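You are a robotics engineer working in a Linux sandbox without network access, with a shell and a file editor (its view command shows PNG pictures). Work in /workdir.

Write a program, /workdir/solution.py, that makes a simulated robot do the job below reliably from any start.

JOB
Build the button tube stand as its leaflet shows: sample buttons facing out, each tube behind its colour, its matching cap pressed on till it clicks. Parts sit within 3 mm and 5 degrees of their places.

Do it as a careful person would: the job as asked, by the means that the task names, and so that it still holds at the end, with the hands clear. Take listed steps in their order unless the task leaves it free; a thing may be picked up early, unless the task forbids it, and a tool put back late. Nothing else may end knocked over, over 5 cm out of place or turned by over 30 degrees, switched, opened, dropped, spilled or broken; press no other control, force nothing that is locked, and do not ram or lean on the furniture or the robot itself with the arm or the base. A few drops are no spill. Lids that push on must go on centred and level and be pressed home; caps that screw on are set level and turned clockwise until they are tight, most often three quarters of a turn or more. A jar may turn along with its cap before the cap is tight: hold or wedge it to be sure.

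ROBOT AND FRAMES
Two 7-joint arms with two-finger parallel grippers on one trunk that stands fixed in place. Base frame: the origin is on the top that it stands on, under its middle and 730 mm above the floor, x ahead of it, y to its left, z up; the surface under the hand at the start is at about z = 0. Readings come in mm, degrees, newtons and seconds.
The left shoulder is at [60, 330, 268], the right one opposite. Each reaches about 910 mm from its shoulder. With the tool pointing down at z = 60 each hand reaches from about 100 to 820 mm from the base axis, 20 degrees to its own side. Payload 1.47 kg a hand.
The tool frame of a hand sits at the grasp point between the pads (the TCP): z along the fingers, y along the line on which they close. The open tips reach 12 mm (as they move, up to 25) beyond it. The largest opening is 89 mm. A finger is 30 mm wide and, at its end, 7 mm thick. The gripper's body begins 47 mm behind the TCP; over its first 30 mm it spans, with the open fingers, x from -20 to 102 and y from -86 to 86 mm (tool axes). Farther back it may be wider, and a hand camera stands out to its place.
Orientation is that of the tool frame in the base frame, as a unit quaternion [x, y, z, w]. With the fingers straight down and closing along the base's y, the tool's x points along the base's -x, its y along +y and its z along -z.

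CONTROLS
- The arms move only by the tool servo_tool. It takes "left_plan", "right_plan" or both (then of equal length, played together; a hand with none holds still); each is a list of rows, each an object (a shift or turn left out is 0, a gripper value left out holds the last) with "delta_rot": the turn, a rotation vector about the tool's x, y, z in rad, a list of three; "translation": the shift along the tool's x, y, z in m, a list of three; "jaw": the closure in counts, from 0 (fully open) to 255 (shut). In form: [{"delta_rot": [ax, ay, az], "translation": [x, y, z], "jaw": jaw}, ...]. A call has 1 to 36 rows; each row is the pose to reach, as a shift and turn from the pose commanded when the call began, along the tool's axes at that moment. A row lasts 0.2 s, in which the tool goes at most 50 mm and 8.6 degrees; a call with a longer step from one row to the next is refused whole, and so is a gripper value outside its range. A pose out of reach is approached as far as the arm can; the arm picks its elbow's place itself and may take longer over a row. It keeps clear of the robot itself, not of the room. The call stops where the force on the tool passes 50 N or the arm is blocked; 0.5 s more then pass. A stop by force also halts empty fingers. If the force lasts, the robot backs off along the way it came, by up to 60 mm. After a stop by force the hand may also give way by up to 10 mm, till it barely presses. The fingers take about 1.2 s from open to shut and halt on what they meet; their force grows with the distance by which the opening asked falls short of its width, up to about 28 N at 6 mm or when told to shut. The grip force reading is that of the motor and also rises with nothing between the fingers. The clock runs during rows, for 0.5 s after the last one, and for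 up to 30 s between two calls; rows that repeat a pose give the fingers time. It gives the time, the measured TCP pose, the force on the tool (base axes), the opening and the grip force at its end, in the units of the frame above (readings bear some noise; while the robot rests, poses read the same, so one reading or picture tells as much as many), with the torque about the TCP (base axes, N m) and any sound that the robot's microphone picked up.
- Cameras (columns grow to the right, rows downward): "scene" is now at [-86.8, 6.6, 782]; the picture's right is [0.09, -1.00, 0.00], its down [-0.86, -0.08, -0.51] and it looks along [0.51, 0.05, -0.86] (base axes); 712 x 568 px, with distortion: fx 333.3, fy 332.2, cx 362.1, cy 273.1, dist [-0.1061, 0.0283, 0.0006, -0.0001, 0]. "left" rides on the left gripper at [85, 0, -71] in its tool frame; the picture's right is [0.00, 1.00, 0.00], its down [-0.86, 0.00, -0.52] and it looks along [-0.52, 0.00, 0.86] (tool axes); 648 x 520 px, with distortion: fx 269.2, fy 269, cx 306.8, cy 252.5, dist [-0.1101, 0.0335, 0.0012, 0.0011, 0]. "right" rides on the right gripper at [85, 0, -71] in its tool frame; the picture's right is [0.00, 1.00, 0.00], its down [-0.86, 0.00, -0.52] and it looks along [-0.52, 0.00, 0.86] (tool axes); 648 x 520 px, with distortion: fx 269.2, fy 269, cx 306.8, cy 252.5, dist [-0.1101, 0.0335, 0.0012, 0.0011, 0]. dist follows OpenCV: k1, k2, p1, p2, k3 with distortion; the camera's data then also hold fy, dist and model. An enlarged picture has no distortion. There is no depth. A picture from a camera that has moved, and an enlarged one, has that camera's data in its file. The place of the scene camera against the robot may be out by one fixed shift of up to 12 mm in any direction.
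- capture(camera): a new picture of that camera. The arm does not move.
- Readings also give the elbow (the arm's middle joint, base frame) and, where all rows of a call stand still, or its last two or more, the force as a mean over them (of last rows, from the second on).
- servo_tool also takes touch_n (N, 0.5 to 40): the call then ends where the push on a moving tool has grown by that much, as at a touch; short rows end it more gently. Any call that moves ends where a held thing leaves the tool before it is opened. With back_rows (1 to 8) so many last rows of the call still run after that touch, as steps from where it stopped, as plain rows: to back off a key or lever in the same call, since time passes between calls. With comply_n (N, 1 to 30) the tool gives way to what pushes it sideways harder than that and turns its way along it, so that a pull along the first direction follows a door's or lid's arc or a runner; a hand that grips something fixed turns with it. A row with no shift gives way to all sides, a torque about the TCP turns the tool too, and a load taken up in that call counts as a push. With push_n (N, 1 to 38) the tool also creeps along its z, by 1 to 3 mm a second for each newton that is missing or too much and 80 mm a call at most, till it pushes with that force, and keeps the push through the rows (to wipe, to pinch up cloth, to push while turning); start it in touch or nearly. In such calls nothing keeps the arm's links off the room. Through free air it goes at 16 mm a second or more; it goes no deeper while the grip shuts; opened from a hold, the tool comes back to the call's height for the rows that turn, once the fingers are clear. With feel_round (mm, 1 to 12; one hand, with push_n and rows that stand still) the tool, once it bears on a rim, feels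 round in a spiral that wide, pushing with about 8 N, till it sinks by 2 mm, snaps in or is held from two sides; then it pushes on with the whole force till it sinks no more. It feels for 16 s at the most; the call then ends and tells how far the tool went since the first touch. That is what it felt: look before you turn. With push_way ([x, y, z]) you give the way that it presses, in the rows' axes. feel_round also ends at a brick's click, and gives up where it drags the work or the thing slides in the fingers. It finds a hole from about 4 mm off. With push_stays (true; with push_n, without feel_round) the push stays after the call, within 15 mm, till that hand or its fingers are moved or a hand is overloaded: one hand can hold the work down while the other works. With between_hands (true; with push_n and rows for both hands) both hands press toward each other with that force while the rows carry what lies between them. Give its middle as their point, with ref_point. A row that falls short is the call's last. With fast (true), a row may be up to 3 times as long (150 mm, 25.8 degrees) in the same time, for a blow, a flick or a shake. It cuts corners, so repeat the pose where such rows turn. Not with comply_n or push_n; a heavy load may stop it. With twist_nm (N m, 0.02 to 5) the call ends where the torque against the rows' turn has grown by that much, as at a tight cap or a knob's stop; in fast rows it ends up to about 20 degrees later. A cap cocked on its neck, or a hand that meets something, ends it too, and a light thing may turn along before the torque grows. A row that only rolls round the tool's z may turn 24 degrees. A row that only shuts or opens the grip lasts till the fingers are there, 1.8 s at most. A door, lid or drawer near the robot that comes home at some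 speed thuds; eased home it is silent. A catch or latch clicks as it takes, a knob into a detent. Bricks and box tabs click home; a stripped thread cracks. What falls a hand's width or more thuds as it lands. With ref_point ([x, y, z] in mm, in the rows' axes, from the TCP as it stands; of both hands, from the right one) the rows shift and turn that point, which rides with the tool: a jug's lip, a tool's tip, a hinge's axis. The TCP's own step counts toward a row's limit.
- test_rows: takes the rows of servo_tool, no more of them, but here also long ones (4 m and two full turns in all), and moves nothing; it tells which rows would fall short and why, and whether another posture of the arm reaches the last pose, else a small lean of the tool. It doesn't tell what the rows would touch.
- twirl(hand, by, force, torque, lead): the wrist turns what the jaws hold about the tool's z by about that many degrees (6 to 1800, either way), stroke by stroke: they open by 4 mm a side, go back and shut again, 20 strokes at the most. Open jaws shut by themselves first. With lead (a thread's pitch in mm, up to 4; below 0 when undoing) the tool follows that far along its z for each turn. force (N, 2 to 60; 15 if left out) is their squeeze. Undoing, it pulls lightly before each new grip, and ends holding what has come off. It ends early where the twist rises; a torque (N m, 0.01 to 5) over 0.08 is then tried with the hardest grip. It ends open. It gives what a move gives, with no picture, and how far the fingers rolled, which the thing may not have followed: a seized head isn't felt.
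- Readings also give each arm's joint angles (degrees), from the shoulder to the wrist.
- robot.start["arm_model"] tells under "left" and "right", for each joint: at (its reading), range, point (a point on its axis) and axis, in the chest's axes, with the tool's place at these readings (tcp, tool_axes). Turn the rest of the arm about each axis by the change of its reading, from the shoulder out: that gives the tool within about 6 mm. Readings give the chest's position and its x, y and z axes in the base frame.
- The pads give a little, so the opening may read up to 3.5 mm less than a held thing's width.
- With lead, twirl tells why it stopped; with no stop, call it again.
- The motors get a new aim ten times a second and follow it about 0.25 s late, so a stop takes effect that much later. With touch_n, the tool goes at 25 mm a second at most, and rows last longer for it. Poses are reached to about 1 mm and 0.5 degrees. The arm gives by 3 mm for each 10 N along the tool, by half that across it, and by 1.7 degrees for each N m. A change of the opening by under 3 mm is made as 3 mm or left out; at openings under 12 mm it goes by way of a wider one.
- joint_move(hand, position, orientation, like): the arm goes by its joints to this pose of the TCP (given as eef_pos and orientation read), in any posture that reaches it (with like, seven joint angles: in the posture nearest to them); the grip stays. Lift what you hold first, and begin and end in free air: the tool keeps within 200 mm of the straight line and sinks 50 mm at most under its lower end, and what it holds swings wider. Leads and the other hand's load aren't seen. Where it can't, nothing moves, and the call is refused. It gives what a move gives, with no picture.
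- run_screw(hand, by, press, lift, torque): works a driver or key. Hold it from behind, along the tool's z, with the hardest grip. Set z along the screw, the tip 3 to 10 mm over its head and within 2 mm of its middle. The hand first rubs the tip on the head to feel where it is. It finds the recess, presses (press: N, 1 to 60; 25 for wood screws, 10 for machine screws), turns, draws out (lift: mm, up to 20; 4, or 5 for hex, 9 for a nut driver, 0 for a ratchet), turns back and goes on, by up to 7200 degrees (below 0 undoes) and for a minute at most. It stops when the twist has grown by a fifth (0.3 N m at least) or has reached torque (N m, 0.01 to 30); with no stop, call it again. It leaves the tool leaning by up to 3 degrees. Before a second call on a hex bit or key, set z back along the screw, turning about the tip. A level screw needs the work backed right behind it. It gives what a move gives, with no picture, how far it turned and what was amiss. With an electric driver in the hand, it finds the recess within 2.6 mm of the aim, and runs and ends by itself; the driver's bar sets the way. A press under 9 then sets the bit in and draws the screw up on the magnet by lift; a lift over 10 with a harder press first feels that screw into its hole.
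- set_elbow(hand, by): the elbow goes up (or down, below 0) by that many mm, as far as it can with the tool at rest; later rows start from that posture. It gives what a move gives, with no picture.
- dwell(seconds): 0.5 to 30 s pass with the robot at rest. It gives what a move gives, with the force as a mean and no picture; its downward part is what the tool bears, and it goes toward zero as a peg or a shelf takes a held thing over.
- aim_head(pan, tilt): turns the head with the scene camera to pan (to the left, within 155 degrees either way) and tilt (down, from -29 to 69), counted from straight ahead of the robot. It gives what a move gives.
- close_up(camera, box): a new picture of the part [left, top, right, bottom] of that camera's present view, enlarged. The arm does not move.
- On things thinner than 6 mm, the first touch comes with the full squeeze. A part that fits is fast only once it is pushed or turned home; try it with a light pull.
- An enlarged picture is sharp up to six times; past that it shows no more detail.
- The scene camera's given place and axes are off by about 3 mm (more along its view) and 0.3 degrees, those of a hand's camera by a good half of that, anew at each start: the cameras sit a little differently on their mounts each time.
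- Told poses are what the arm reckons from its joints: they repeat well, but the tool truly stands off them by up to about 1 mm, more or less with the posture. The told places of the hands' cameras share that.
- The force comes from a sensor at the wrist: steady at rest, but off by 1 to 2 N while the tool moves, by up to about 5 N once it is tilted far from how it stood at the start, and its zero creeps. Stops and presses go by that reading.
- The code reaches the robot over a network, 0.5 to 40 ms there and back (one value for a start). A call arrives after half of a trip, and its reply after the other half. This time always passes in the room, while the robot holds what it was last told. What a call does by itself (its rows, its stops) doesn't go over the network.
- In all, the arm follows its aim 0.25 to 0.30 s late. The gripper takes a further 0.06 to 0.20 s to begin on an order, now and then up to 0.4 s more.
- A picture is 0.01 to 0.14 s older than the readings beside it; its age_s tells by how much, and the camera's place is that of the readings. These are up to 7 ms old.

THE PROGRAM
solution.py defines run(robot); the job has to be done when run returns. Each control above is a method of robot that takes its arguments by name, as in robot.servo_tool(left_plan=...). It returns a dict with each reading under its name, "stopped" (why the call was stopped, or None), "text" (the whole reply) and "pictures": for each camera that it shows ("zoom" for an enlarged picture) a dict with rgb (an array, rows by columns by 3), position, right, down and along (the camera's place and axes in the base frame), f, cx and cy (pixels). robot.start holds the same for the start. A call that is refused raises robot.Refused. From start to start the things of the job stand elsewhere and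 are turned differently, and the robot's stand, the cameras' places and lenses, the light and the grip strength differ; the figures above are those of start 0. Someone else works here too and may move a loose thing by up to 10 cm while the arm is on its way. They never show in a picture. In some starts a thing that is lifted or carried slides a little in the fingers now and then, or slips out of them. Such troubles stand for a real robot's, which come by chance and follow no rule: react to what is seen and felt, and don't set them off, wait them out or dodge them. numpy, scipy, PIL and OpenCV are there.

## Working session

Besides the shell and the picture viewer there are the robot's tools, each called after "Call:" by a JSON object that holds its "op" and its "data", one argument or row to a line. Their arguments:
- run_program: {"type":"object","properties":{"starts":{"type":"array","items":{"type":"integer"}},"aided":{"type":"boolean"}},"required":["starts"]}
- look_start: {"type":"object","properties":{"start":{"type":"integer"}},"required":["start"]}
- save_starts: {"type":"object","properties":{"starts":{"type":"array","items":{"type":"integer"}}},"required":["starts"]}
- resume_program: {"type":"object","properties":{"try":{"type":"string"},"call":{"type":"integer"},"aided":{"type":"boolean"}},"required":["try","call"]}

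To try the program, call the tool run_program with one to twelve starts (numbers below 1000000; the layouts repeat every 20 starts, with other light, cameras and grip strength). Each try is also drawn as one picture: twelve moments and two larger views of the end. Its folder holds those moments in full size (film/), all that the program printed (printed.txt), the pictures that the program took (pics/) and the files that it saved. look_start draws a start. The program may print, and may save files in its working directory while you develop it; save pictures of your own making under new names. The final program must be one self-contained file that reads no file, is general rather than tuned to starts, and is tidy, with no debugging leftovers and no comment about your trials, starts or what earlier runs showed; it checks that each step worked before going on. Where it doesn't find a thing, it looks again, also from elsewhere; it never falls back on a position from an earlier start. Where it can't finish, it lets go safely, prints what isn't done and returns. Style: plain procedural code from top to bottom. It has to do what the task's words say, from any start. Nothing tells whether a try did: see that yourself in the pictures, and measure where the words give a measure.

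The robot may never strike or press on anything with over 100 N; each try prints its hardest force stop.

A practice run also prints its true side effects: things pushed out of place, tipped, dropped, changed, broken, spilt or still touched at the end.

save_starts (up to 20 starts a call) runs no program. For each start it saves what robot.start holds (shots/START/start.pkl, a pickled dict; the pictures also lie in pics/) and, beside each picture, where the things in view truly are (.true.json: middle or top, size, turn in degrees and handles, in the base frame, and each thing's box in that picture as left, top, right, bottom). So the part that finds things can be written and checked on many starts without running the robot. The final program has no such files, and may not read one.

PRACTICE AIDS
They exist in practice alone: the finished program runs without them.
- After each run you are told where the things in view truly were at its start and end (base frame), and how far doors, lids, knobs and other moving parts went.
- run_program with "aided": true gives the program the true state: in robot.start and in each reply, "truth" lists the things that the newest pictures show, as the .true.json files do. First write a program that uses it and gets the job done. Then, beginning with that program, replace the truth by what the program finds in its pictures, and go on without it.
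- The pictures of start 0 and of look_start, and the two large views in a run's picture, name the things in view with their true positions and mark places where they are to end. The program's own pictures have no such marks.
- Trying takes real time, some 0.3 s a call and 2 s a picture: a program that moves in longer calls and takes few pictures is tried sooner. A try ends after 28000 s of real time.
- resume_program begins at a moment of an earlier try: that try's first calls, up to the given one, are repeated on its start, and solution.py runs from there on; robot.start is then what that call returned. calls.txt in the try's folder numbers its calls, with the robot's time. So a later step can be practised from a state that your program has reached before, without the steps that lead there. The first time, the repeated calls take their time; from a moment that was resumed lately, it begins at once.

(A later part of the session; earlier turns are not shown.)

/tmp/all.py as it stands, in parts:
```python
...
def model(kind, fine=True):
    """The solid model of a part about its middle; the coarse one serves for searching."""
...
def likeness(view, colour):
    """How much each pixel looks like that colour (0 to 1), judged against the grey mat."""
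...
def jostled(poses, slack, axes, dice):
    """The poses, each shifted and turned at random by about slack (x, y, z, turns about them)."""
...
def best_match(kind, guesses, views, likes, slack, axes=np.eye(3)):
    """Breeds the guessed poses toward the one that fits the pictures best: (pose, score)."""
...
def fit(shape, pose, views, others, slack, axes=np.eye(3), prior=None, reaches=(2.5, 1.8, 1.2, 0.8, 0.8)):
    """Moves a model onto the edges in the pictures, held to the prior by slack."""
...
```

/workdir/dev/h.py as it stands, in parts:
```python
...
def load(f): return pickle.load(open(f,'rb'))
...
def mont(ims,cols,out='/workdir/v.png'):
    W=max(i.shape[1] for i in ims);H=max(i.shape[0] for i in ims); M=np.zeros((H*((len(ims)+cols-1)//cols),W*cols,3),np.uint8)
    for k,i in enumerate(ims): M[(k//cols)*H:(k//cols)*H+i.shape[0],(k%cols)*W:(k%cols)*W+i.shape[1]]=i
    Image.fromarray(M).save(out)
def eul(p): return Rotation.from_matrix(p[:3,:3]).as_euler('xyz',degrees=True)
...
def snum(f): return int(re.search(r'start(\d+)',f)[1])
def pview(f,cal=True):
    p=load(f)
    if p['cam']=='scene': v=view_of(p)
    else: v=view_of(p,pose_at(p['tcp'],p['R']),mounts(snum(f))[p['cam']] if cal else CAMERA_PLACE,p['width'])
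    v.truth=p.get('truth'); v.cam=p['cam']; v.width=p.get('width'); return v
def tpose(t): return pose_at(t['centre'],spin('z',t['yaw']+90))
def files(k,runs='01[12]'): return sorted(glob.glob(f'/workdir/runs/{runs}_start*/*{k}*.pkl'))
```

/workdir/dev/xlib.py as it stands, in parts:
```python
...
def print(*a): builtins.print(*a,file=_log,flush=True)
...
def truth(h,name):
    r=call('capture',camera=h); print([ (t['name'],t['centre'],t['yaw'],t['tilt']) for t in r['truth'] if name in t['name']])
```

```bash
cd /workdir; cat dev/xlib.py dev/a1.py
```

```text
import numpy as np, pickle, time
from scipy.spatial.transform import Rotation as Rot
from PIL import Image
R0=np.diag([-1.,1.,-1.])
S={}
def down(yaw): return Rot.from_euler('z',yaw,degrees=True).as_matrix()@R0
def pose(h):
    r=S['now']; return np.array(r[h+'_eef_pos'],float), Rot.from_quat(r[h+'_orientation']).as_matrix()
def call(name,**k):
    r=getattr(S['robot'],name)(**k)
    if 'left_eef_pos' in r: S['now']=r
    return r
def move(h,p,Rm=None,step=40,jaw=None,hold=0,**k):
    p0,Ra=pose(h)
    if Rm is None: Rm=Ra
    if np.isscalar(Rm): Rm=down(Rm)
    d=Ra.T@(np.array(p,float)-p0); w=Rot.from_matrix(Ra.T@Rm).as_rotvec()
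    n=int(max(1,np.ceil(np.linalg.norm(d)/step),np.ceil(np.degrees(np.linalg.norm(w))/8)))
    rows=[{'translation':list(d*min(i+1,n)/n/1000),'delta_rot':list(w*min(i+1,n)/n)} for i in range(n+hold)]
    if jaw is not None: rows[0]['jaw']=jaw
    r=call('servo_tool',**{h+'_plan':rows},**k)
    show(h,p)
    return r
def show(h,p=None):
    r=S['now']; q,Rm=pose(h)
    e=Rot.from_matrix(Rm@R0.T).as_euler('xyz',degrees=True)
    print(h,'t',r['clock'],'goal',None if p is None else np.round(p,1),'at',q,np.round(e,2),'F',r[h+'_wrist_force'],'M',r[h+'_moment'],'w',r[h+'_gripper_width'],r[h+'_grasp_force'],'J',r[h+'_joint angles'],'stop',r['stopped'],{k:v for k,v in r.items() if 'sound' in k or 'heard' in k})
def jaw(h,j,n=1):
    r=call('servo_tool',**{h+'_plan':[{'jaw':j}]*n}); show(h); return r
def snap(cam,name,box=None):
    r=call('capture',camera=cam) if box is None else call('close_up',camera=cam,box=[float(b) for b in box])
    p=dict(r['pictures'][cam if box is None else 'zoom'])
    if cam!='scene': p['tcp'],p['R']=pose(cam); p['width']=S['now'][cam+'_gripper_width']
    p['cam']=cam
    pickle.dump(p,open(name+'.pkl','wb')); Image.fromarray(p['rgb']).save(name+'.png')
    return p
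def jmove(h,p,yaw):
    s=1 if h=='left' else -1
    j1=-s*np.degrees(np.arctan2(p[1]-s*330,p[0]-60))
    j7=(j1-180+s*yaw+180)%360-180
    r=call('joint_move',hand=h,position=[float(v) for v in p],orientation=list(Rot.from_matrix(down(yaw)).as_quat()),like=[j1,-15,0,110,0,80,j7])
    show(h,p); return r
def init(robot):
    S['robot']=robot; S['now']=robot.start
import builtins
_log=open('log.txt','w')
def print(*a): builtins.print(*a,file=_log,flush=True)
np.set_printoptions(precision=2,suppress=True,linewidth=200)
def proj_cam(h,P):
    p,Rm=pose(h); q=(np.array(P,float)-p)@Rm-np.array([85,0,-71.]); A=np.array([[0,1,0],[-.856,0,-.5171],[-.5171,0,.856]]); q=A@q
    x,y=q[:2]/q[2]; r=x*x+y*y; g=1-.1101*r+.0335*r*r
    return np.array([269.2*x*g+306.8,269*y*g+252.5])
def zoom(h,name,P,w):
    u,v=proj_cam(h,P); u=np.clip(u,w/2,648-w/2); v=np.clip(v,w*.4,520-w*.4)
    return snap(h,name,[u-w/2,v-w*.4,u+w/2,v+w*.4])
def natural(h,p,yaw):
    s=1 if h=='left' else -1
    j1=-s*np.degrees(np.arctan2(p[1]-s*330,p[0]-60)); r=np.hypot(p[1]-s*330,p[0]-60)-76; z=p[2]+246.7-268.2
    L1,L2=np.hypot(52.5,293),np.hypot(77.5,342.5); D=np.hypot(r,z)
    d1=np.arctan2(r,z)-np.arccos(np.clip((L1*L1+D*D-L2*L2)/(2*L1*D),-1,1)); bend=np.arccos(np.clip((D*D-L1*L1-L2*L2)/(2*L1*L2),-1,1))
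    j2=np.degrees(d1-np.arctan2(52.5,293)); j4=np.degrees(d1+bend+np.arctan2(77.5,342.5))-j2
    return [float(v) for v in [j1,j2,0,j4,0,180-j2-j4,(j1+s*yaw)%360-180]]
def jmove(h,p,yaw):
    q=natural(h,p,yaw); print('like',np.round(q))
    r=call('joint_move',hand=h,position=[float(v) for v in p],orientation=list(Rot.from_matrix(down(yaw)).as_quat()),like=q)
    show(h,p); return r
def show(h,p=None):
    r=S['now']; q,Rm=pose(h)
    e=Rot.from_matrix(Rm@R0.T).as_euler('xyz',degrees=True)
    print(h[0],r['clock'],'' if p is None else np.round(p,1),'at',q,np.round(e,2),'F',r[h+'_wrist_force'],'M',r[h+'_moment'],'w',r[h+'_gripper_width'],r[h+'_grasp_force'],'J',np.round(r[h+'_joint angles']).astype(int),'E',np.round(r[h+'_elbow']).astype(int),r['stopped'] or '',{k:v for k,v in r.items() if k not in S['robot'].start and 'allow' not in k and 'mean' not in k and 'stopped' not in k} or '')
def cnt(w): return int(round(np.interp(w,[0,26,46.7,68.1,88.8],[255,180,120,60,0])))
def yaw_of(h):
    R=pose(h)[1]; return np.degrees(np.arctan2(-R[1,0],-R[0,0]))%360
def exact(h,p,yaw,tol=.35,n=6):
    for i in range(n):
        q,Rm=pose(h); e=np.array(p,float)-q
        if np.abs(e[:2]).max()<tol: return
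        move(h,q+e*[1,1,0]+[0,0,e[2]],yaw)
def full(r): print('   TEXT:',' | '.join(l for l in r['text'].split('\n') if not l.startswith(('left','right','chest','head','clock','truth')) )[:500])
def truth_old(h,name):
    r=call('capture',camera='scene'); print([ (t['name'],t['centre'],t['yaw'],t['tilt']) for t in r['truth'] if name in t['name']] if isinstance(r['truth'],list) else r['truth'])
def truth(h,name):
    r=call('capture',camera=h); print([ (t['name'],t['centre'],t['yaw'],t['tilt']) for t in r['truth'] if name in t['name']])
ORDER=['blue','purple','pink','orange','black','white','teal']
SEAT={'orange':120,'pink':80,'purple':40,'blue':0,'teal':-40,'white':-80,'black':-120}
W={}
NP=[0]
def rz(a): return Rot.from_euler('z',a,degrees=True).as_matrix()
def learn(T):
    for t in T:
        n=t['name']
        if n=='end piece':
            k=[k for k in('end0','end1') if k in W]
            d=[np.linalg.norm(np.array(W[q]['centre'])-t['centre']) for q in k]
            n=k[int(np.argmin(d))] if k and (min(d)<200 or len(k)==2) else 'end%d'%len(k)
        if n in W and np.linalg.norm(np.array(W[n]['centre'])-t['centre'])>5 and n!=S.get('busy') and W[n]['centre'][2]<60: print('   !! moved',n,W[n]['centre'],'->',t['centre'],t['yaw'],t['tilt'])
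        W[n]=t
def pic(cam,name,P=None,w=0):
    if P is None: r=call('capture',camera=cam); p=dict(r['pictures'][cam])
    else:
        if cam=='scene': box=P
        else:
            u,v=proj_cam(cam,P); u=np.clip(u,w/2,648-w/2); v=np.clip(v,w*.4,520-w*.4); box=[u-w/2,v-w*.4,u+w/2,v+w*.4]
        r=call('close_up',camera=cam,box=[float(b) for b in box]); p=dict(r['pictures']['zoom'])
    learn(r['truth']); S['seen']=[t['name'] for t in r['truth']]+['end0','end1']
    if cam!='scene': p['tcp'],p['R']=pose(cam); p['width']=S['now'][cam+'_gripper_width']
    p['cam']=cam; p['truth']={k:dict(v) for k,v in W.items()}; NP[0]+=1
    pickle.dump(p,open(f'{NP[0]:03d}_{name}.pkl','wb'))
    return p
def C(n): return np.array(W[n]['centre'],float)
def byaw(): return (W['tube stand base']['yaw']+180)%180-90
def upd():
    a,b=sorted([C('end0'),C('end1')],key=lambda c:c[1])
    if abs(a[2]-56)<1.5 and abs(b[2]-56)<1.5:
        y=np.degrees(np.arctan2(-(b-a)[0],(b-a)[1])); W['tube stand base']={'centre':list((a+b)/2-rz(y)@[12,0,0]),'yaw':y-90,'tilt':0}
def clear(n,zg,opening):
    P=[];a=np.arange(24)*np.pi/12; ring=np.c_[np.cos(a),np.sin(a),0*a]
    for k,t in W.items():
        c=C(k)
        if k==n: continue
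        if 'cap' in k: P.append(c+16.5*ring+[0,0,10])
        elif 'button' in k: P.append(c+14*ring+[0,0,45])
        elif 'plate' in k: P.append(c+np.array([[x,y,13] for x in(-26,0,26) for y in np.linspace(-172,172,30)]))
        elif 'base' in k: P.append(c*[1,1,0]+np.array([[x,y,33] for x in np.linspace(-50,50,8) for y in np.linspace(-172,172,30)]))
    P=np.vstack(P); h=opening/2; c=C(n); c[2]=zg
    boxes=[(-15,15,h+7,24),(-15,15,h+12.5,6),(-18,18,h+16,-15),(-18,18,h+30,-30),(-22,22,86,-45),(0,104,25,-45),(-45,45,86,-75)]
    best=[]
    for yaw in range(90,271,15):
        q=(P-c)@down(yaw)
        d=min(np.linalg.norm([np.maximum(0,np.maximum(x0-q[:,0],q[:,0]-x1)),np.maximum(0,abs(q[:,1])-y),np.maximum(0,q[:,2]-z)],axis=0).min() for x0,x1,y,z in boxes)
        best.append((min(d,10)-.01*(yaw-90),yaw))
    print('   clear',max(best)); return max(best)[1]
def B(x,y,z):
    upd()
    q=C('tube stand base')+rz(byaw())@[x,y,0]; q[2]=z; return q
def park(h):
    if S.get('park'+h): return
    s=1 if h=='left' else -1
    p,_=pose(h)
    if p[2]<200: move(h,[p[0],p[1],220])
    jmove(h,[300,s*450,330],180-90*s); S['park'+h]=1
def use(pts):
    def cost(s):
        d=[np.hypot(p[0]-60,p[1]-330*s) for p in pts]; return max(max(215-q,q-640) for q in d)
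    return 'left' if cost(1)<=cost(-1) else 'right'
def go(h,p,yaw,**k):
    if S.get('park'+h):
        park('left' if h=='right' else 'right'); S['park'+h]=0
        jmove(h,[p[0],p[1],max(p[2],220)],yaw)
    elif abs((yaw-yaw_of(h)))>100:
        q=pose(h)[0]
        if q[2]<195: move(h,[q[0],q[1],200])
        jmove(h,[p[0],p[1],max(p[2],200)],yaw)
    return move(h,p,yaw,**k)
def settle(h,p,yaw):
    for i in range(2):
        q,_=pose(h)
        if np.abs(q-p)[:2].max()<.45: return
        move(h,p,yaw)
def inhand(h,n,tag):
    p,R=pose(h); print('   inhand',tag,n,(C(n)-p)@R,'yaw',W[n]['yaw'],'tilt',W[n]['tilt'])
def sink(h,z,force=5):
    p,R=pose(h); d=R.T@[0,0,z-p[2]]; n=int(np.ceil(abs(z-p[2])/20))
    r=call('servo_tool',**{h+'_plan':[{'translation':list(d*(i+1)/n/1000)} for i in range(n)]},touch_n=force); show(h); return r
def feel(h,push=8,rad=4):
    r=call('servo_tool',**{h+'_plan':[{}]*2},push_n=push,feel_round=rad); show(h); return r
def insert(h,z):
    for k in range(3):
        sink(h,z-3)
        if pose(h)[0][2]<z+2.5: return True
        print('   RIM',pose(h)[0][2]-z)
        feel(h)
        if pose(h)[0][2]<z+2.5: return True
    print('   !! NOT IN'); return False
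def pick(n,pts,yawf,zg,hover,opening,width,carry,off=(0,0,0),w=260):
    for attempt in range(3):
        S['busy']=None
        h=use([C(n)]+pts); print('== pick',n,h,attempt)
        for k in range(3):
            c=C(n); yaw=yawf(h); t=c+rz(yaw-90)@off
            go(h,[t[0],t[1],max(hover,150)],yaw,jaw=cnt(opening))
            pic(h,n.replace(' ','_')+'_hover',c,w)
            if n not in S['seen']: print('   !! not in view'); pic(h,'gone'); pic('scene','gone_s',[150,150,650,450])
            if np.linalg.norm(C(n)-c)<4: break
        if W[n]['tilt']>20: print('   !! LYING',n,W[n]); pic(h,'lying'); return None
        move(h,[t[0],t[1],hover],yaw)
        r=move(h,[t[0],t[1],zg],yaw,touch_n=6)
        if pose(h)[0][2]>zg+3: print('   !! bumped'); move(h,[t[0],t[1],150],yaw); pic(h,'bump'); continue
        S['busy']=n
        r=jaw(h,255); g=pose(h)[0][2]
        if abs(r[h+'_gripper_width']-width)>3.5:
            print('   !! missed'); jaw(h,cnt(opening)); move(h,[t[0],t[1],150],yaw); pic(h,'miss'); continue
        r=move(h,[t[0],t[1],carry],yaw,step=20)
        if lost(h,n,width,opening): continue
        return h,g,yaw
def lost(h,n,width,opening):
    r=S['now']
    if r['stopped'] or abs(r[h+'_gripper_width']-width)>3.5:
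        print('   !! LOST?',n,r['stopped'],r.get('heard')); call('dwell',seconds=1); show(h); pic(h,'lost'); pic('scene','lost_s',[150,150,650,450]); print('   ',W[n])
        if abs(S['now'][h+'_gripper_width']-width)>3.5:
            jaw(h,cnt(opening)); p=pose(h)[0]; move(h,[p[0],p[1],220]); return True
    return False
def fix(h,n,nom):
    p,R=pose(h); d=(C(n)-p)@R-nom
    inhand(h,n,'at')
    if np.abs(d).max()>1.9 or W[n]['tilt']>1: print('   !! SLID',n,d,W[n]['tilt']); return R@d
    return np.zeros(3)
def leave(h,opening,z=155):
    jaw(h,cnt(opening)); p=pose(h)[0]; move(h,[p[0],p[1],z],step=20)
def run(robot):
    init(robot); learn(robot.start['truth'])
    o=C('holed plate')-[355,0,26]
    for n,c in(('tube stand base',[240,0,21]),('white tube cap',[300,-365,19]),('black tube cap',[365,-295,19])): W.setdefault(n,{'centre':list(o+c),'yaw':-90,'tilt':0})
    park('right'); park('left')
    pic('scene','scene',[150,150,650,450])
    for s in(1,-1):
        t=o+[350,s*280,300]; h=use([t]); go(h,t,180-90*s if False else 180); pic(h,'survey')
    for e in sorted(['end0','end1'],key=lambda n:-C(n)[1]):
      for rep in range(2):
        s=np.sign(C(e)[1]-o[1])
        got=pick(e,[B(12,153*s,0)],lambda h:180+(W[e]['yaw']+180)%180-90,76,115,40,12,108,w=220)
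        if not got: return
        h,g,yaw=got
        t=B(12,153*s,g+32); move(h,t,180+byaw(),step=25)
        if lost(h,e,12,40): continue
        pic(h,e+'_over',t-[0,0,60],220); t=B(12,153*s,g+32)-fix(h,e,[0,0,g-45])
        settle(h,t,180+byaw()); insert(h,t[2]-21); leave(h,40); break
    n='holed plate'
    for rep in range(2):
        got=pick(n,[B(12,0,0)],lambda h:(90 if h=='left' else 270)+(W[n]['yaw']+180)%180-90,39,80,68,52,120,w=600)
        if not got: return
        h,g,yaw=got; yaw=round(yaw/90)*90
        t=B(12,0,g+78); move(h,t,yaw+byaw(),step=25)
        if lost(h,n,52,68): continue
        pic(h,'plate_over'); t=B(12,0,g+78)-fix(h,n,[0,0,g-26])
        settle(h,t,yaw+byaw()); insert(h,t[2]-26); leave(h,68); break
    n='sample strip'
    for rep in range(2):
        got=pick(n,[B(-34,0,0)],lambda h:(90 if h=='left' else 270)+(W[n]['yaw']+180)%180-90,56,90,30,10.3,150,w=600)
        if not got: return
        h,g,yaw=got; yaw=round(yaw/90)*90
        t=B(-36.15,0,150); move(h,t,yaw+byaw(),step=25)
        if lost(h,n,10.3,30): continue
        pic(h,'strip_over'); d=fix(h,n,[0,0,g-31]); Rl=down(yaw+byaw()); Rt=Rl@Rot.from_euler('y',-3,degrees=True).as_matrix()
        arm=np.array([140,0,g-9.])+Rl.T@d
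        corner=B(-36.15,0,19)+Rl@[140,0,0]
        move(h,corner+[0,0,24]-Rl@[3,0,0]-Rt@arm,Rt,step=15); settle(h,corner+[0,0,24]-Rl@[3,0,0]-Rt@arm,Rt)
        pic(h,'strip_low')
        z=(corner+[0,0,6]-Rt@arm)[2]; sink(h,z,4)
        if pose(h)[0][2]>z+3: print('   RIM'); feel(h,6,3)
        p=pose(h)[0]; q=corner+[0,0,4]+Rl@[.7,0,0]-Rt@arm; q=q+Rl[:,1]*((p-q)@Rl[:,1]); move(h,q,Rt,touch_n=6)
        q2=corner+[0,0,2]+Rl@[.3,0,0]-Rl@arm; q2=q2+Rl[:,1]*((p-q2)@Rl[:,1]); move(h,q2,Rl,touch_n=8)
        insert(h,q2[2]-2); leave(h,15); break
    for c in ORDER:
      n=c+' button tube'
      for rep in range(2):
        got=pick(n,[B(12,SEAT[c],0)],lambda h:clear(n,100,42),100,132,42,28,210,w=260)
        if not got: break
        h,g,yaw=got
        t=B(12,SEAT[c],210); move(h,t,90+byaw(),step=30)
        if lost(h,n,28,46): continue
        t=B(12,SEAT[c],g+84); move(h,t,90+byaw())
        pic(h,c+'_tube_over',t-[0,0,45],300); t=B(12,SEAT[c],g+84)-fix(h,n,[0,0,g-54])
        settle(h,t,90+byaw()); insert(h,t[2]-74); leave(h,42); break
    for c in ORDER:
      n=c+' tube cap'
      if c in('white','black'): continue
      if W[c+' button tube']['centre'][2]<60 or W[c+' button tube']['tilt']>10: continue
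      for rep in range(2):
        got=pick(n,[B(12,SEAT[c],0)],lambda h:clear(n,35.5,44),35.5,62,44,33,155,w=200)
        if not got: break
        h,g,yaw=got
        t=B(12,SEAT[c],155); move(h,t,90+byaw(),step=30)
        if lost(h,n,33,48): continue
        pic(h,c+'_cap_over',t-[0,0,25],200); t=C(c+' button tube'); t[2]=g+110; t=t-fix(h,n,[0,0,g-19])
        move(h,t,90+byaw()); settle(h,t,90+byaw()); z=t[2]-20.7
        r=sink(h,z-3,4)
        if pose(h)[0][2]>z+3: print('   RIM'); r=feel(h,8,3)
        if 'heard' not in r: r=sink(h,pose(h)[0][2]-13,22)
        snapped='heard' in r
        p=pose(h)[0]; move(h,p+[0,0,3]) if r[h+'_wrist_force'][2]>6 else 0
        leave(h,46,165)
        if not snapped:
            print('   !! no snap'); t=C(c+' button tube'); t[2]=150; move(h,t,90+byaw(),jaw=255,hold=4); sink(h,125,32); move(h,t+[0,0,15],90+byaw())
        break
    S['busy']=None
    p=B(12,0,260); go(h,p,180); pic(h,'final')
    park('left'); park('right'); pic('scene','final_s',[150,150,650,450])
```

View /workdir/start0/pics/000_scene.png

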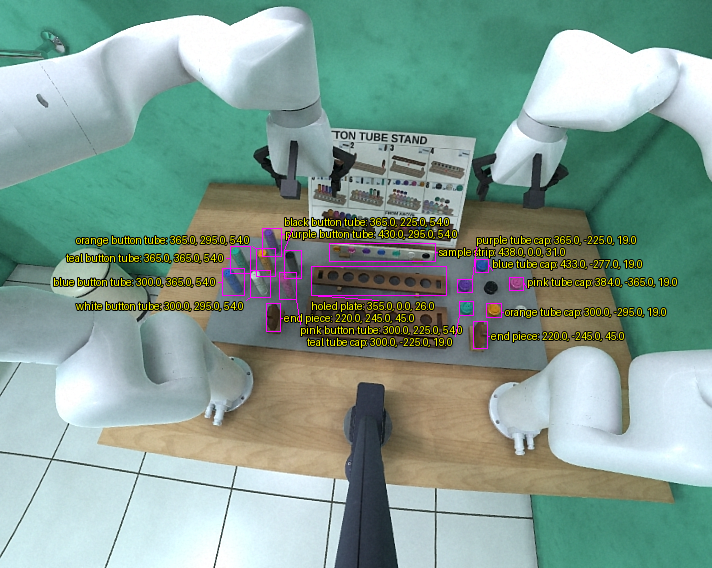

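```bash
cd /workdir; ls runs/012_start2 runs/012_start2/film; cat dev/t3.py; ls shots/3 shots/3/pics; python -c "
import json;d=json.load(open([f for f in __import__('glob').glob('shots/3/pics/*scene*.true.json')][0]));print(json.dumps(d)[:1500])"
```

```text
runs/012_start2:
001_scene.pkl
002_survey.pkl
003_survey.pkl
004_end0_hover.pkl
005_end0_over.pkl
006_end1_hover.pkl
007_end1_over.pkl
008_holed_plate_hover.pkl
009_plate_over.pkl
010_sample_strip_hover.pkl
011_strip_over.pkl
012_strip_low.pkl
013_blue_button_tube_hover.pkl
014_blue_tube_over.pkl
015_purple_button_tube_hover.pkl
016_purple_tube_over.pkl
017_pink_button_tube_hover.pkl
018_pink_tube_over.pkl
019_orange_button_tube_hover.pkl
020_lost.pkl
021_lost_s.pkl
022_orange_button_tube_hover.pkl
023_orange_tube_over.pkl
024_black_button_tube_hover.pkl
025_lost.pkl
026_lost_s.pkl
027_black_button_tube_hover.pkl
028_black_tube_over.pkl
029_white_button_tube_hover.pkl
030_white_tube_over.pkl
031_teal_button_tube_hover.pkl
032_teal_tube_over.pkl
033_blue_tube_cap_hover.pkl
034_blue_cap_over.pkl
035_purple_tube_cap_hover.pkl
036_purple_cap_over.pkl
037_pink_tube_cap_hover.pkl
038_pink_cap_over.pkl
039_orange_tube_cap_hover.pkl
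040_orange_cap_over.pkl
041_teal_tube_cap_hover.pkl
042_teal_cap_over.pkl
043_final.pkl
044_final_s.pkl
calls.txt
film
film.png
log.txt
pics
printed.txt
solution.py

runs/012_start2/film:
00_0s.png
01_26s.png
02_42s.png
03_80s.png
04_115s.png
05_142s.png
06_169s.png
07_210s.png
08_249s.png
09_311s.png
10_365s.png
11_433s.png
from h import *
ims=[]
def ov(f,n,kind,sh=(0,0,0),scale=1,box=None,pose=None):
    v=pview(f); t=shifted(tpose(v.truth[n]),sh) if pose is None else pose
    p=fit(model(kind),t,[v],[],[2,2,0,0,0,.5 if kind in('end','strip') else 0],reaches=(1.5,1.2,.8,.8))
    print(f[-30:],p[:3,3]-t[:3,3]); ims.append(draw(v,[(model(kind),p)],scale,box))
F=lambda k,s=3: files(k,'012')[[snum(f) for f in files(k,'012')].index(s)]
ov(F('end0_hover'),'end0','end',(0,0,-.5),2,(170,100,494,420))
ov(F('end1_over'),'end1','end',(0,0,0),2,(170,100,494,420))
v=view_of(p:=load('../runs/004_start0/f0.pkl'),pose_at(p['tcp'],p['R']),mounts(0)[p['cam']],88); t=pose_at((220,245,44.5)); ims.append(draw(v,[(model('end'),t)],6,(360,120,468,226)))
ov(F('pink_button_tube_hover'),'pink button tube','tube',(0,0,0),2,(170,130,494,450))
ov(F('pink_tube_cap_hover'),'pink tube cap','cap',(0,0,0),4,(243,180,405,340))
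ov(F('sample_strip_hover'),'sample strip','strip',(2,0,0),2,(170,60,494,380))
mont(ims,3)
shots/3:
pics
start.pkl

shots/3/pics:
000_left.json
000_left.png
000_left.true.json
000_right.json
000_right.png
000_right.true.json
000_scene.json
000_scene.png
000_scene.true.json
{"time_s": 0.0, "things": [{"name": "holed plate", "centre": [355.0, 0.0, 26.0], "size": [344.0, 52.0, 10.0], "yaw": -90.0, "tilt": 0, "foot_top_z": [21.0, 31.0], "box": [292, 257, 437, 279]}, {"name": "sample strip", "centre": [438.0, 0.0, 31.0], "size": [280.0, 11.0, 44.0], "yaw": -90.0, "tilt": 0, "foot_top_z": [9.0, 53.0], "box": [308, 231, 422, 244]}, {"name": "end piece", "centre": [220.0, 245.0, 45.0], "size": [12.0, 52.0, 71.0], "yaw": -90.0, "tilt": 0, "foot_top_z": [9.0, 80.0], "box": [246, 300, 261, 330]}, {"name": "end piece", "centre": [220.0, -245.0, 45.0], "size": [12.0, 52.0, 71.0], "yaw": -90.0, "tilt": 0, "foot_top_z": [9.0, 80.0], "box": [469, 302, 483, 331]}, {"name": "orange button tube", "centre": [365.0, 295.0, 54.0], "size": [28.0, 28.0, 90.0], "yaw": -90.0, "tilt": 0, "foot_top_z": [9.0, 99.0], "box": [229, 241, 252, 271]}, {"name": "pink button tube", "centre": [300.0, 225.0, 54.0], "size": [28.0, 28.0, 90.0], "yaw": -90.0, "tilt": 0, "foot_top_z": [9.0, 99.0], "box": [255, 267, 276, 295]}, {"name": "purple button tube", "centre": [430.0, 295.0, 54.0], "size": [28.0, 28.0, 90.0], "yaw": -90.0, "tilt": 0, "foot_top_z": [9.0, 99.0], "box": [235, 219, 255, 249]}, {"name": "blue button tube", "centre": [300.0, 365.0, 54.0], "size": [28.0, 28.0, 90.0], "yaw": -90.0, "tilt": 0, "foot_top_z": [9.0, 99.0], "box": [193, 267, 219, 294]}, {"name": "teal button tube", "centre": [365.0, 365.0, 54.0], "size": [28.0, 28.0, 90.0], "yaw": -90.0, "tilt": 0, "foot_top_
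```

```bash
cd /workdir/dev; cat > t4.py <<'E'
from h import *
d='../runs/012_start2/'
ims=[load(d+f+'.pkl')['rgb'] for f in ['001_scene','002_survey','003_survey','005_end0_over','009_plate_over','011_strip_over','026_lost_s','030_white_tube_over','043_final']]
ims=[cv2.resize(i,(648,int(648*i.shape[0]/i.shape[1]))) for i in ims]
mont(ims,3)
E
python t4.py
```

```text
(no output)
```

View /workdir/v.png

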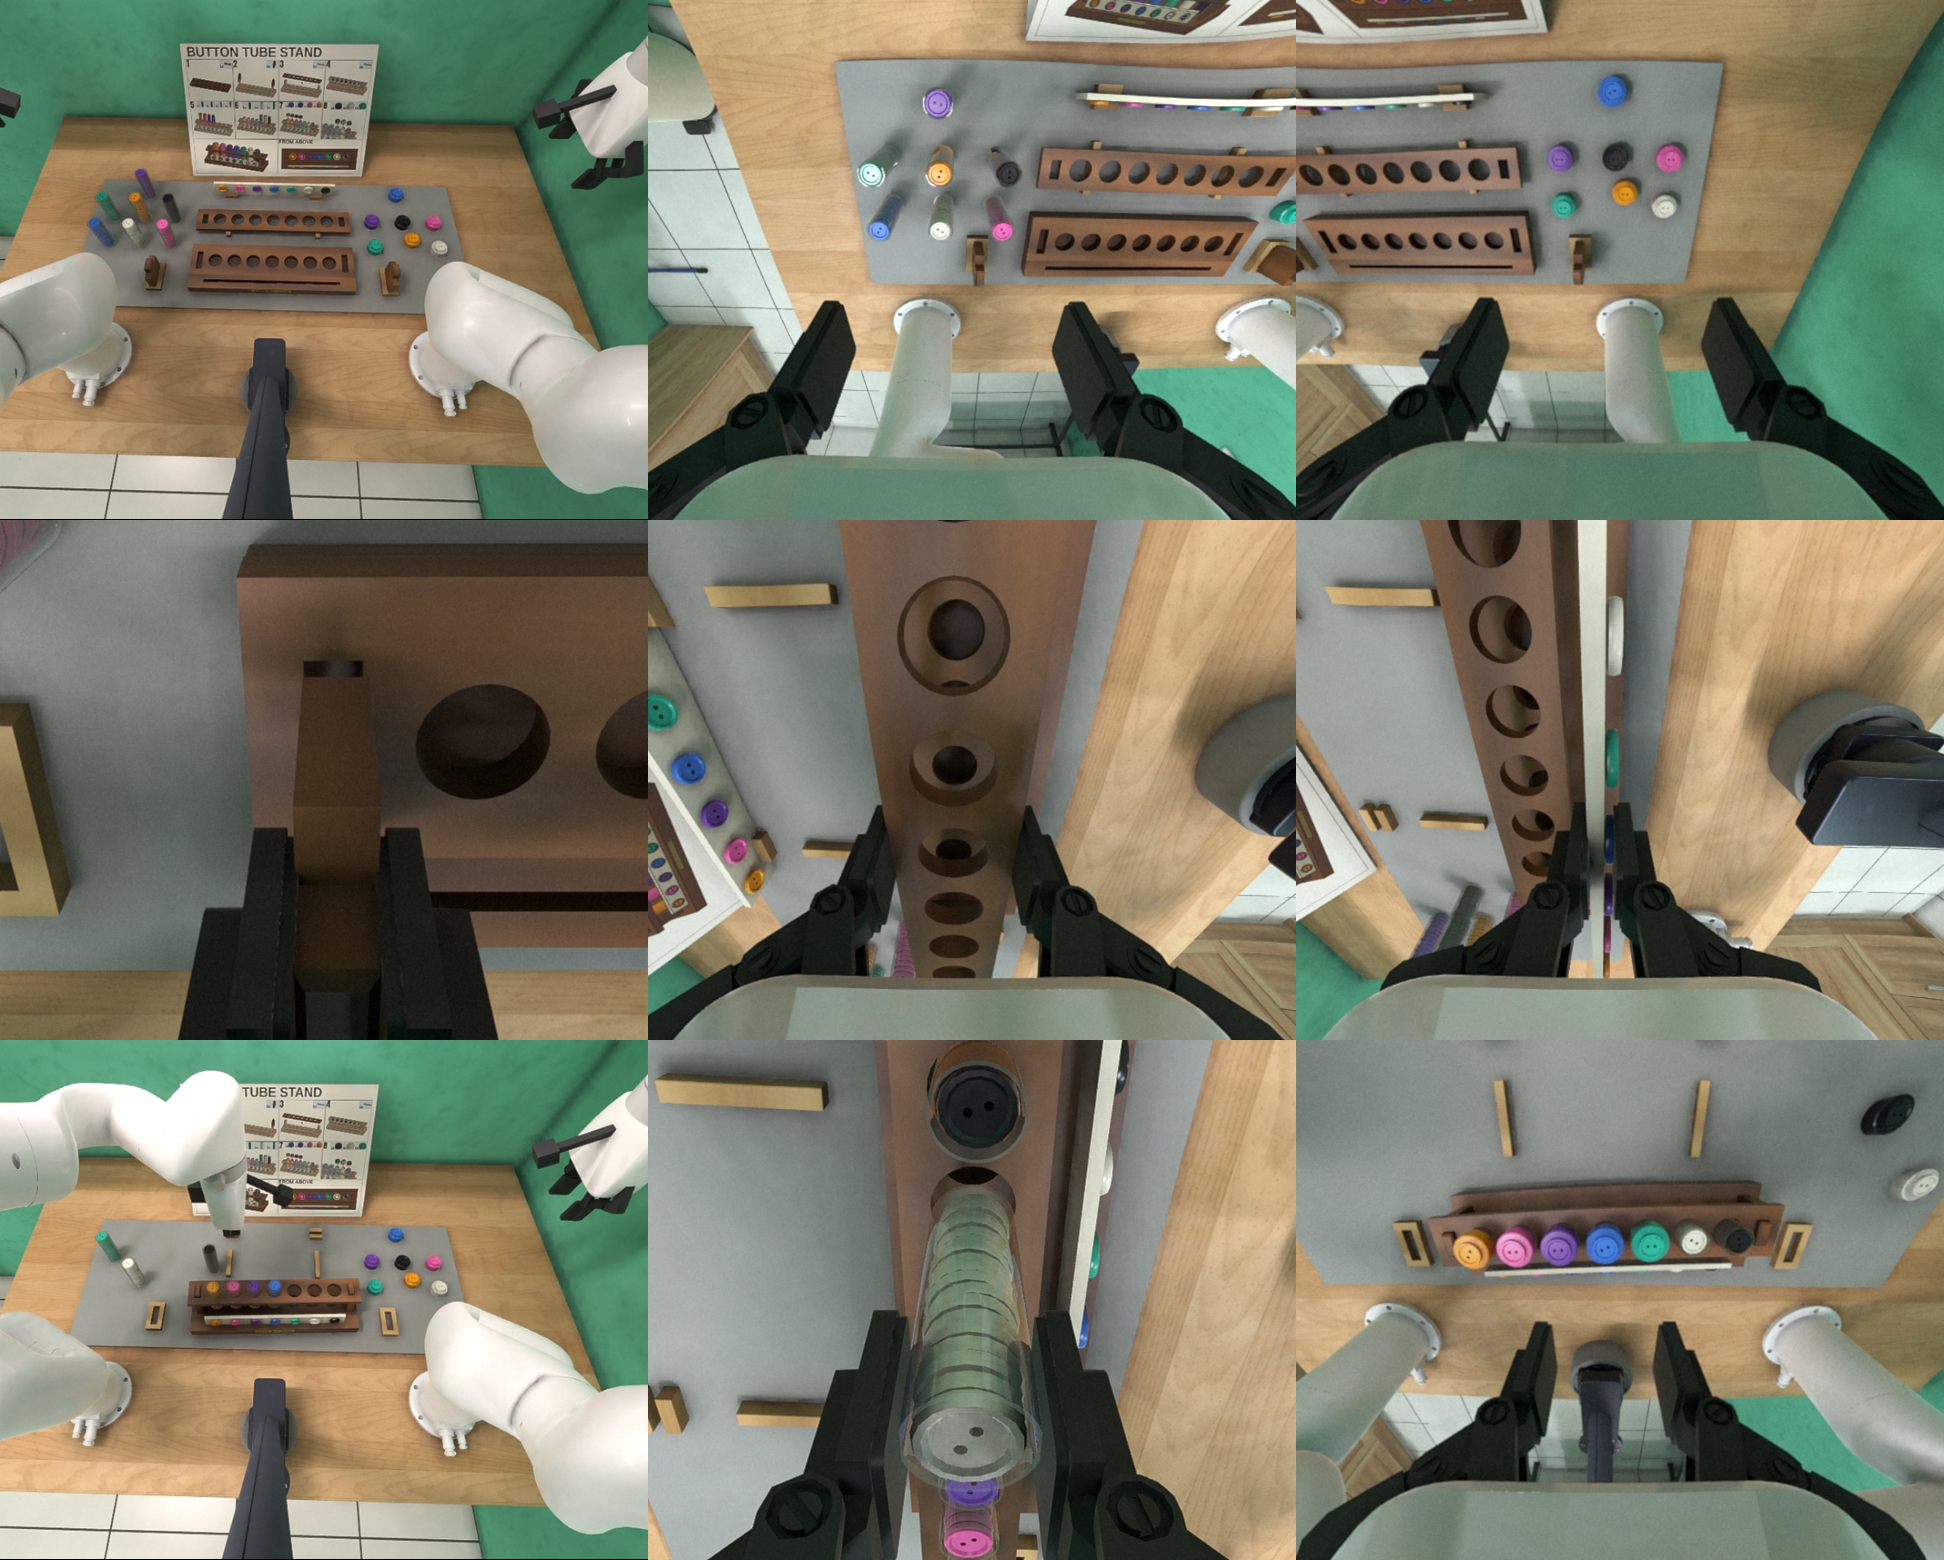

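```bash
cd /workdir/dev; cat > t5.py <<'E'
from h import *
# scene camera error from plate fit
for f in files('001_scene'):
    v=pview(f); t=tpose(v.truth['holed plate']); b=tpose(v.truth['tube stand base'])
    like=likeness(v,'brown')
    t0=time.time()
    g=jostled(np.repeat(b[None],400,0),[8,8,0,0,0,1],np.eye(3),np.random.default_rng(1))
    p,s=best_match('base',g,[v],[like],[4,4,0,0,0,1]); t1=time.time()
    q=fit(model('base'),p,[v],[],[5,5,0,0,0,2])
    print(snum(f),v.rgb.shape,round(s,2),p[:3,3]-b[:3,3],q[:3,3]-b[:3,3],eul(q)[2].round(2),round(t1-t0,2),round(time.time()-t1,2))
E
python t5.py
```

```text
1 (571, 712, 3) 0.68 [11.4  -2.91  0.  ] [10.97 -2.53  0.  ] -0.39 0.15 0.02
10 (571, 712, 3) 0.67 [-4.21  6.17  0.  ] [-4.02  5.89  0.  ] 0.08 0.14 0.01
6 (571, 712, 3) 0.68 [ 4.45 13.02  0.  ] [ 4.57 12.78  0.  ] 0.05 0.13 0.01
11 (571, 712, 3) 0.68 [-12.86  -4.84   0.  ] [-12.67  -4.95   0.  ] -0.07 0.13 0.01
12 (571, 712, 3) 0.66 [7.99 2.12 0.  ] [8.14 2.87 0.  ] 0.05 0.13 0.01
13 (571, 712, 3) 0.65 [-8.45  0.85  0.  ] [-9.1  0.5 -0. ] 0.38 0.13 0.01
14 (571, 712, 3) 0.61 [15.88  3.34  0.  ] [15.3  3.5  0. ] 0.4 0.13 0.01
15 (571, 712, 3) 0.7 [ 4.55 -7.97  0.  ] [ 4.37 -8.05 -0.  ] -0.03 0.13 0.01
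2 (571, 712, 3) 0.66 [ 6.8  11.12  0.  ] [ 6.71 10.87  0.  ] 0.21 0.13 0.01
3 (571, 712, 3) 0.67 [ 1.94 -2.17  0.  ] [ 1.7  -2.05 -0.  ] -0.04 0.13 0.01
4 (571, 712, 3) 0.67 [0.23 6.61 0.  ] [ 0.15  6.63 -0.  ] 0.14 0.13 0.01
5 (571, 712, 3) 0.7 [-0.38 11.51  0.  ] [-0.68 12.04 -0.  ] -0.01 0.13 0.01
7 (571, 712, 3) 0.67 [-2.79 -4.18  0.  ] [-3.21 -4.04  0.  ] 0.22 0.13 0.01
8 (571, 712, 3) 0.64 [-6.61 -3.05  0.  ] [-6.8  -2.65  0.  ] 0.58 0.13 0.01
9 (571, 712, 3) 0.68 [-2.32 -7.64  0.  ] [-2.09 -7.58  0.  ] -0.04 0.13 0.01
```

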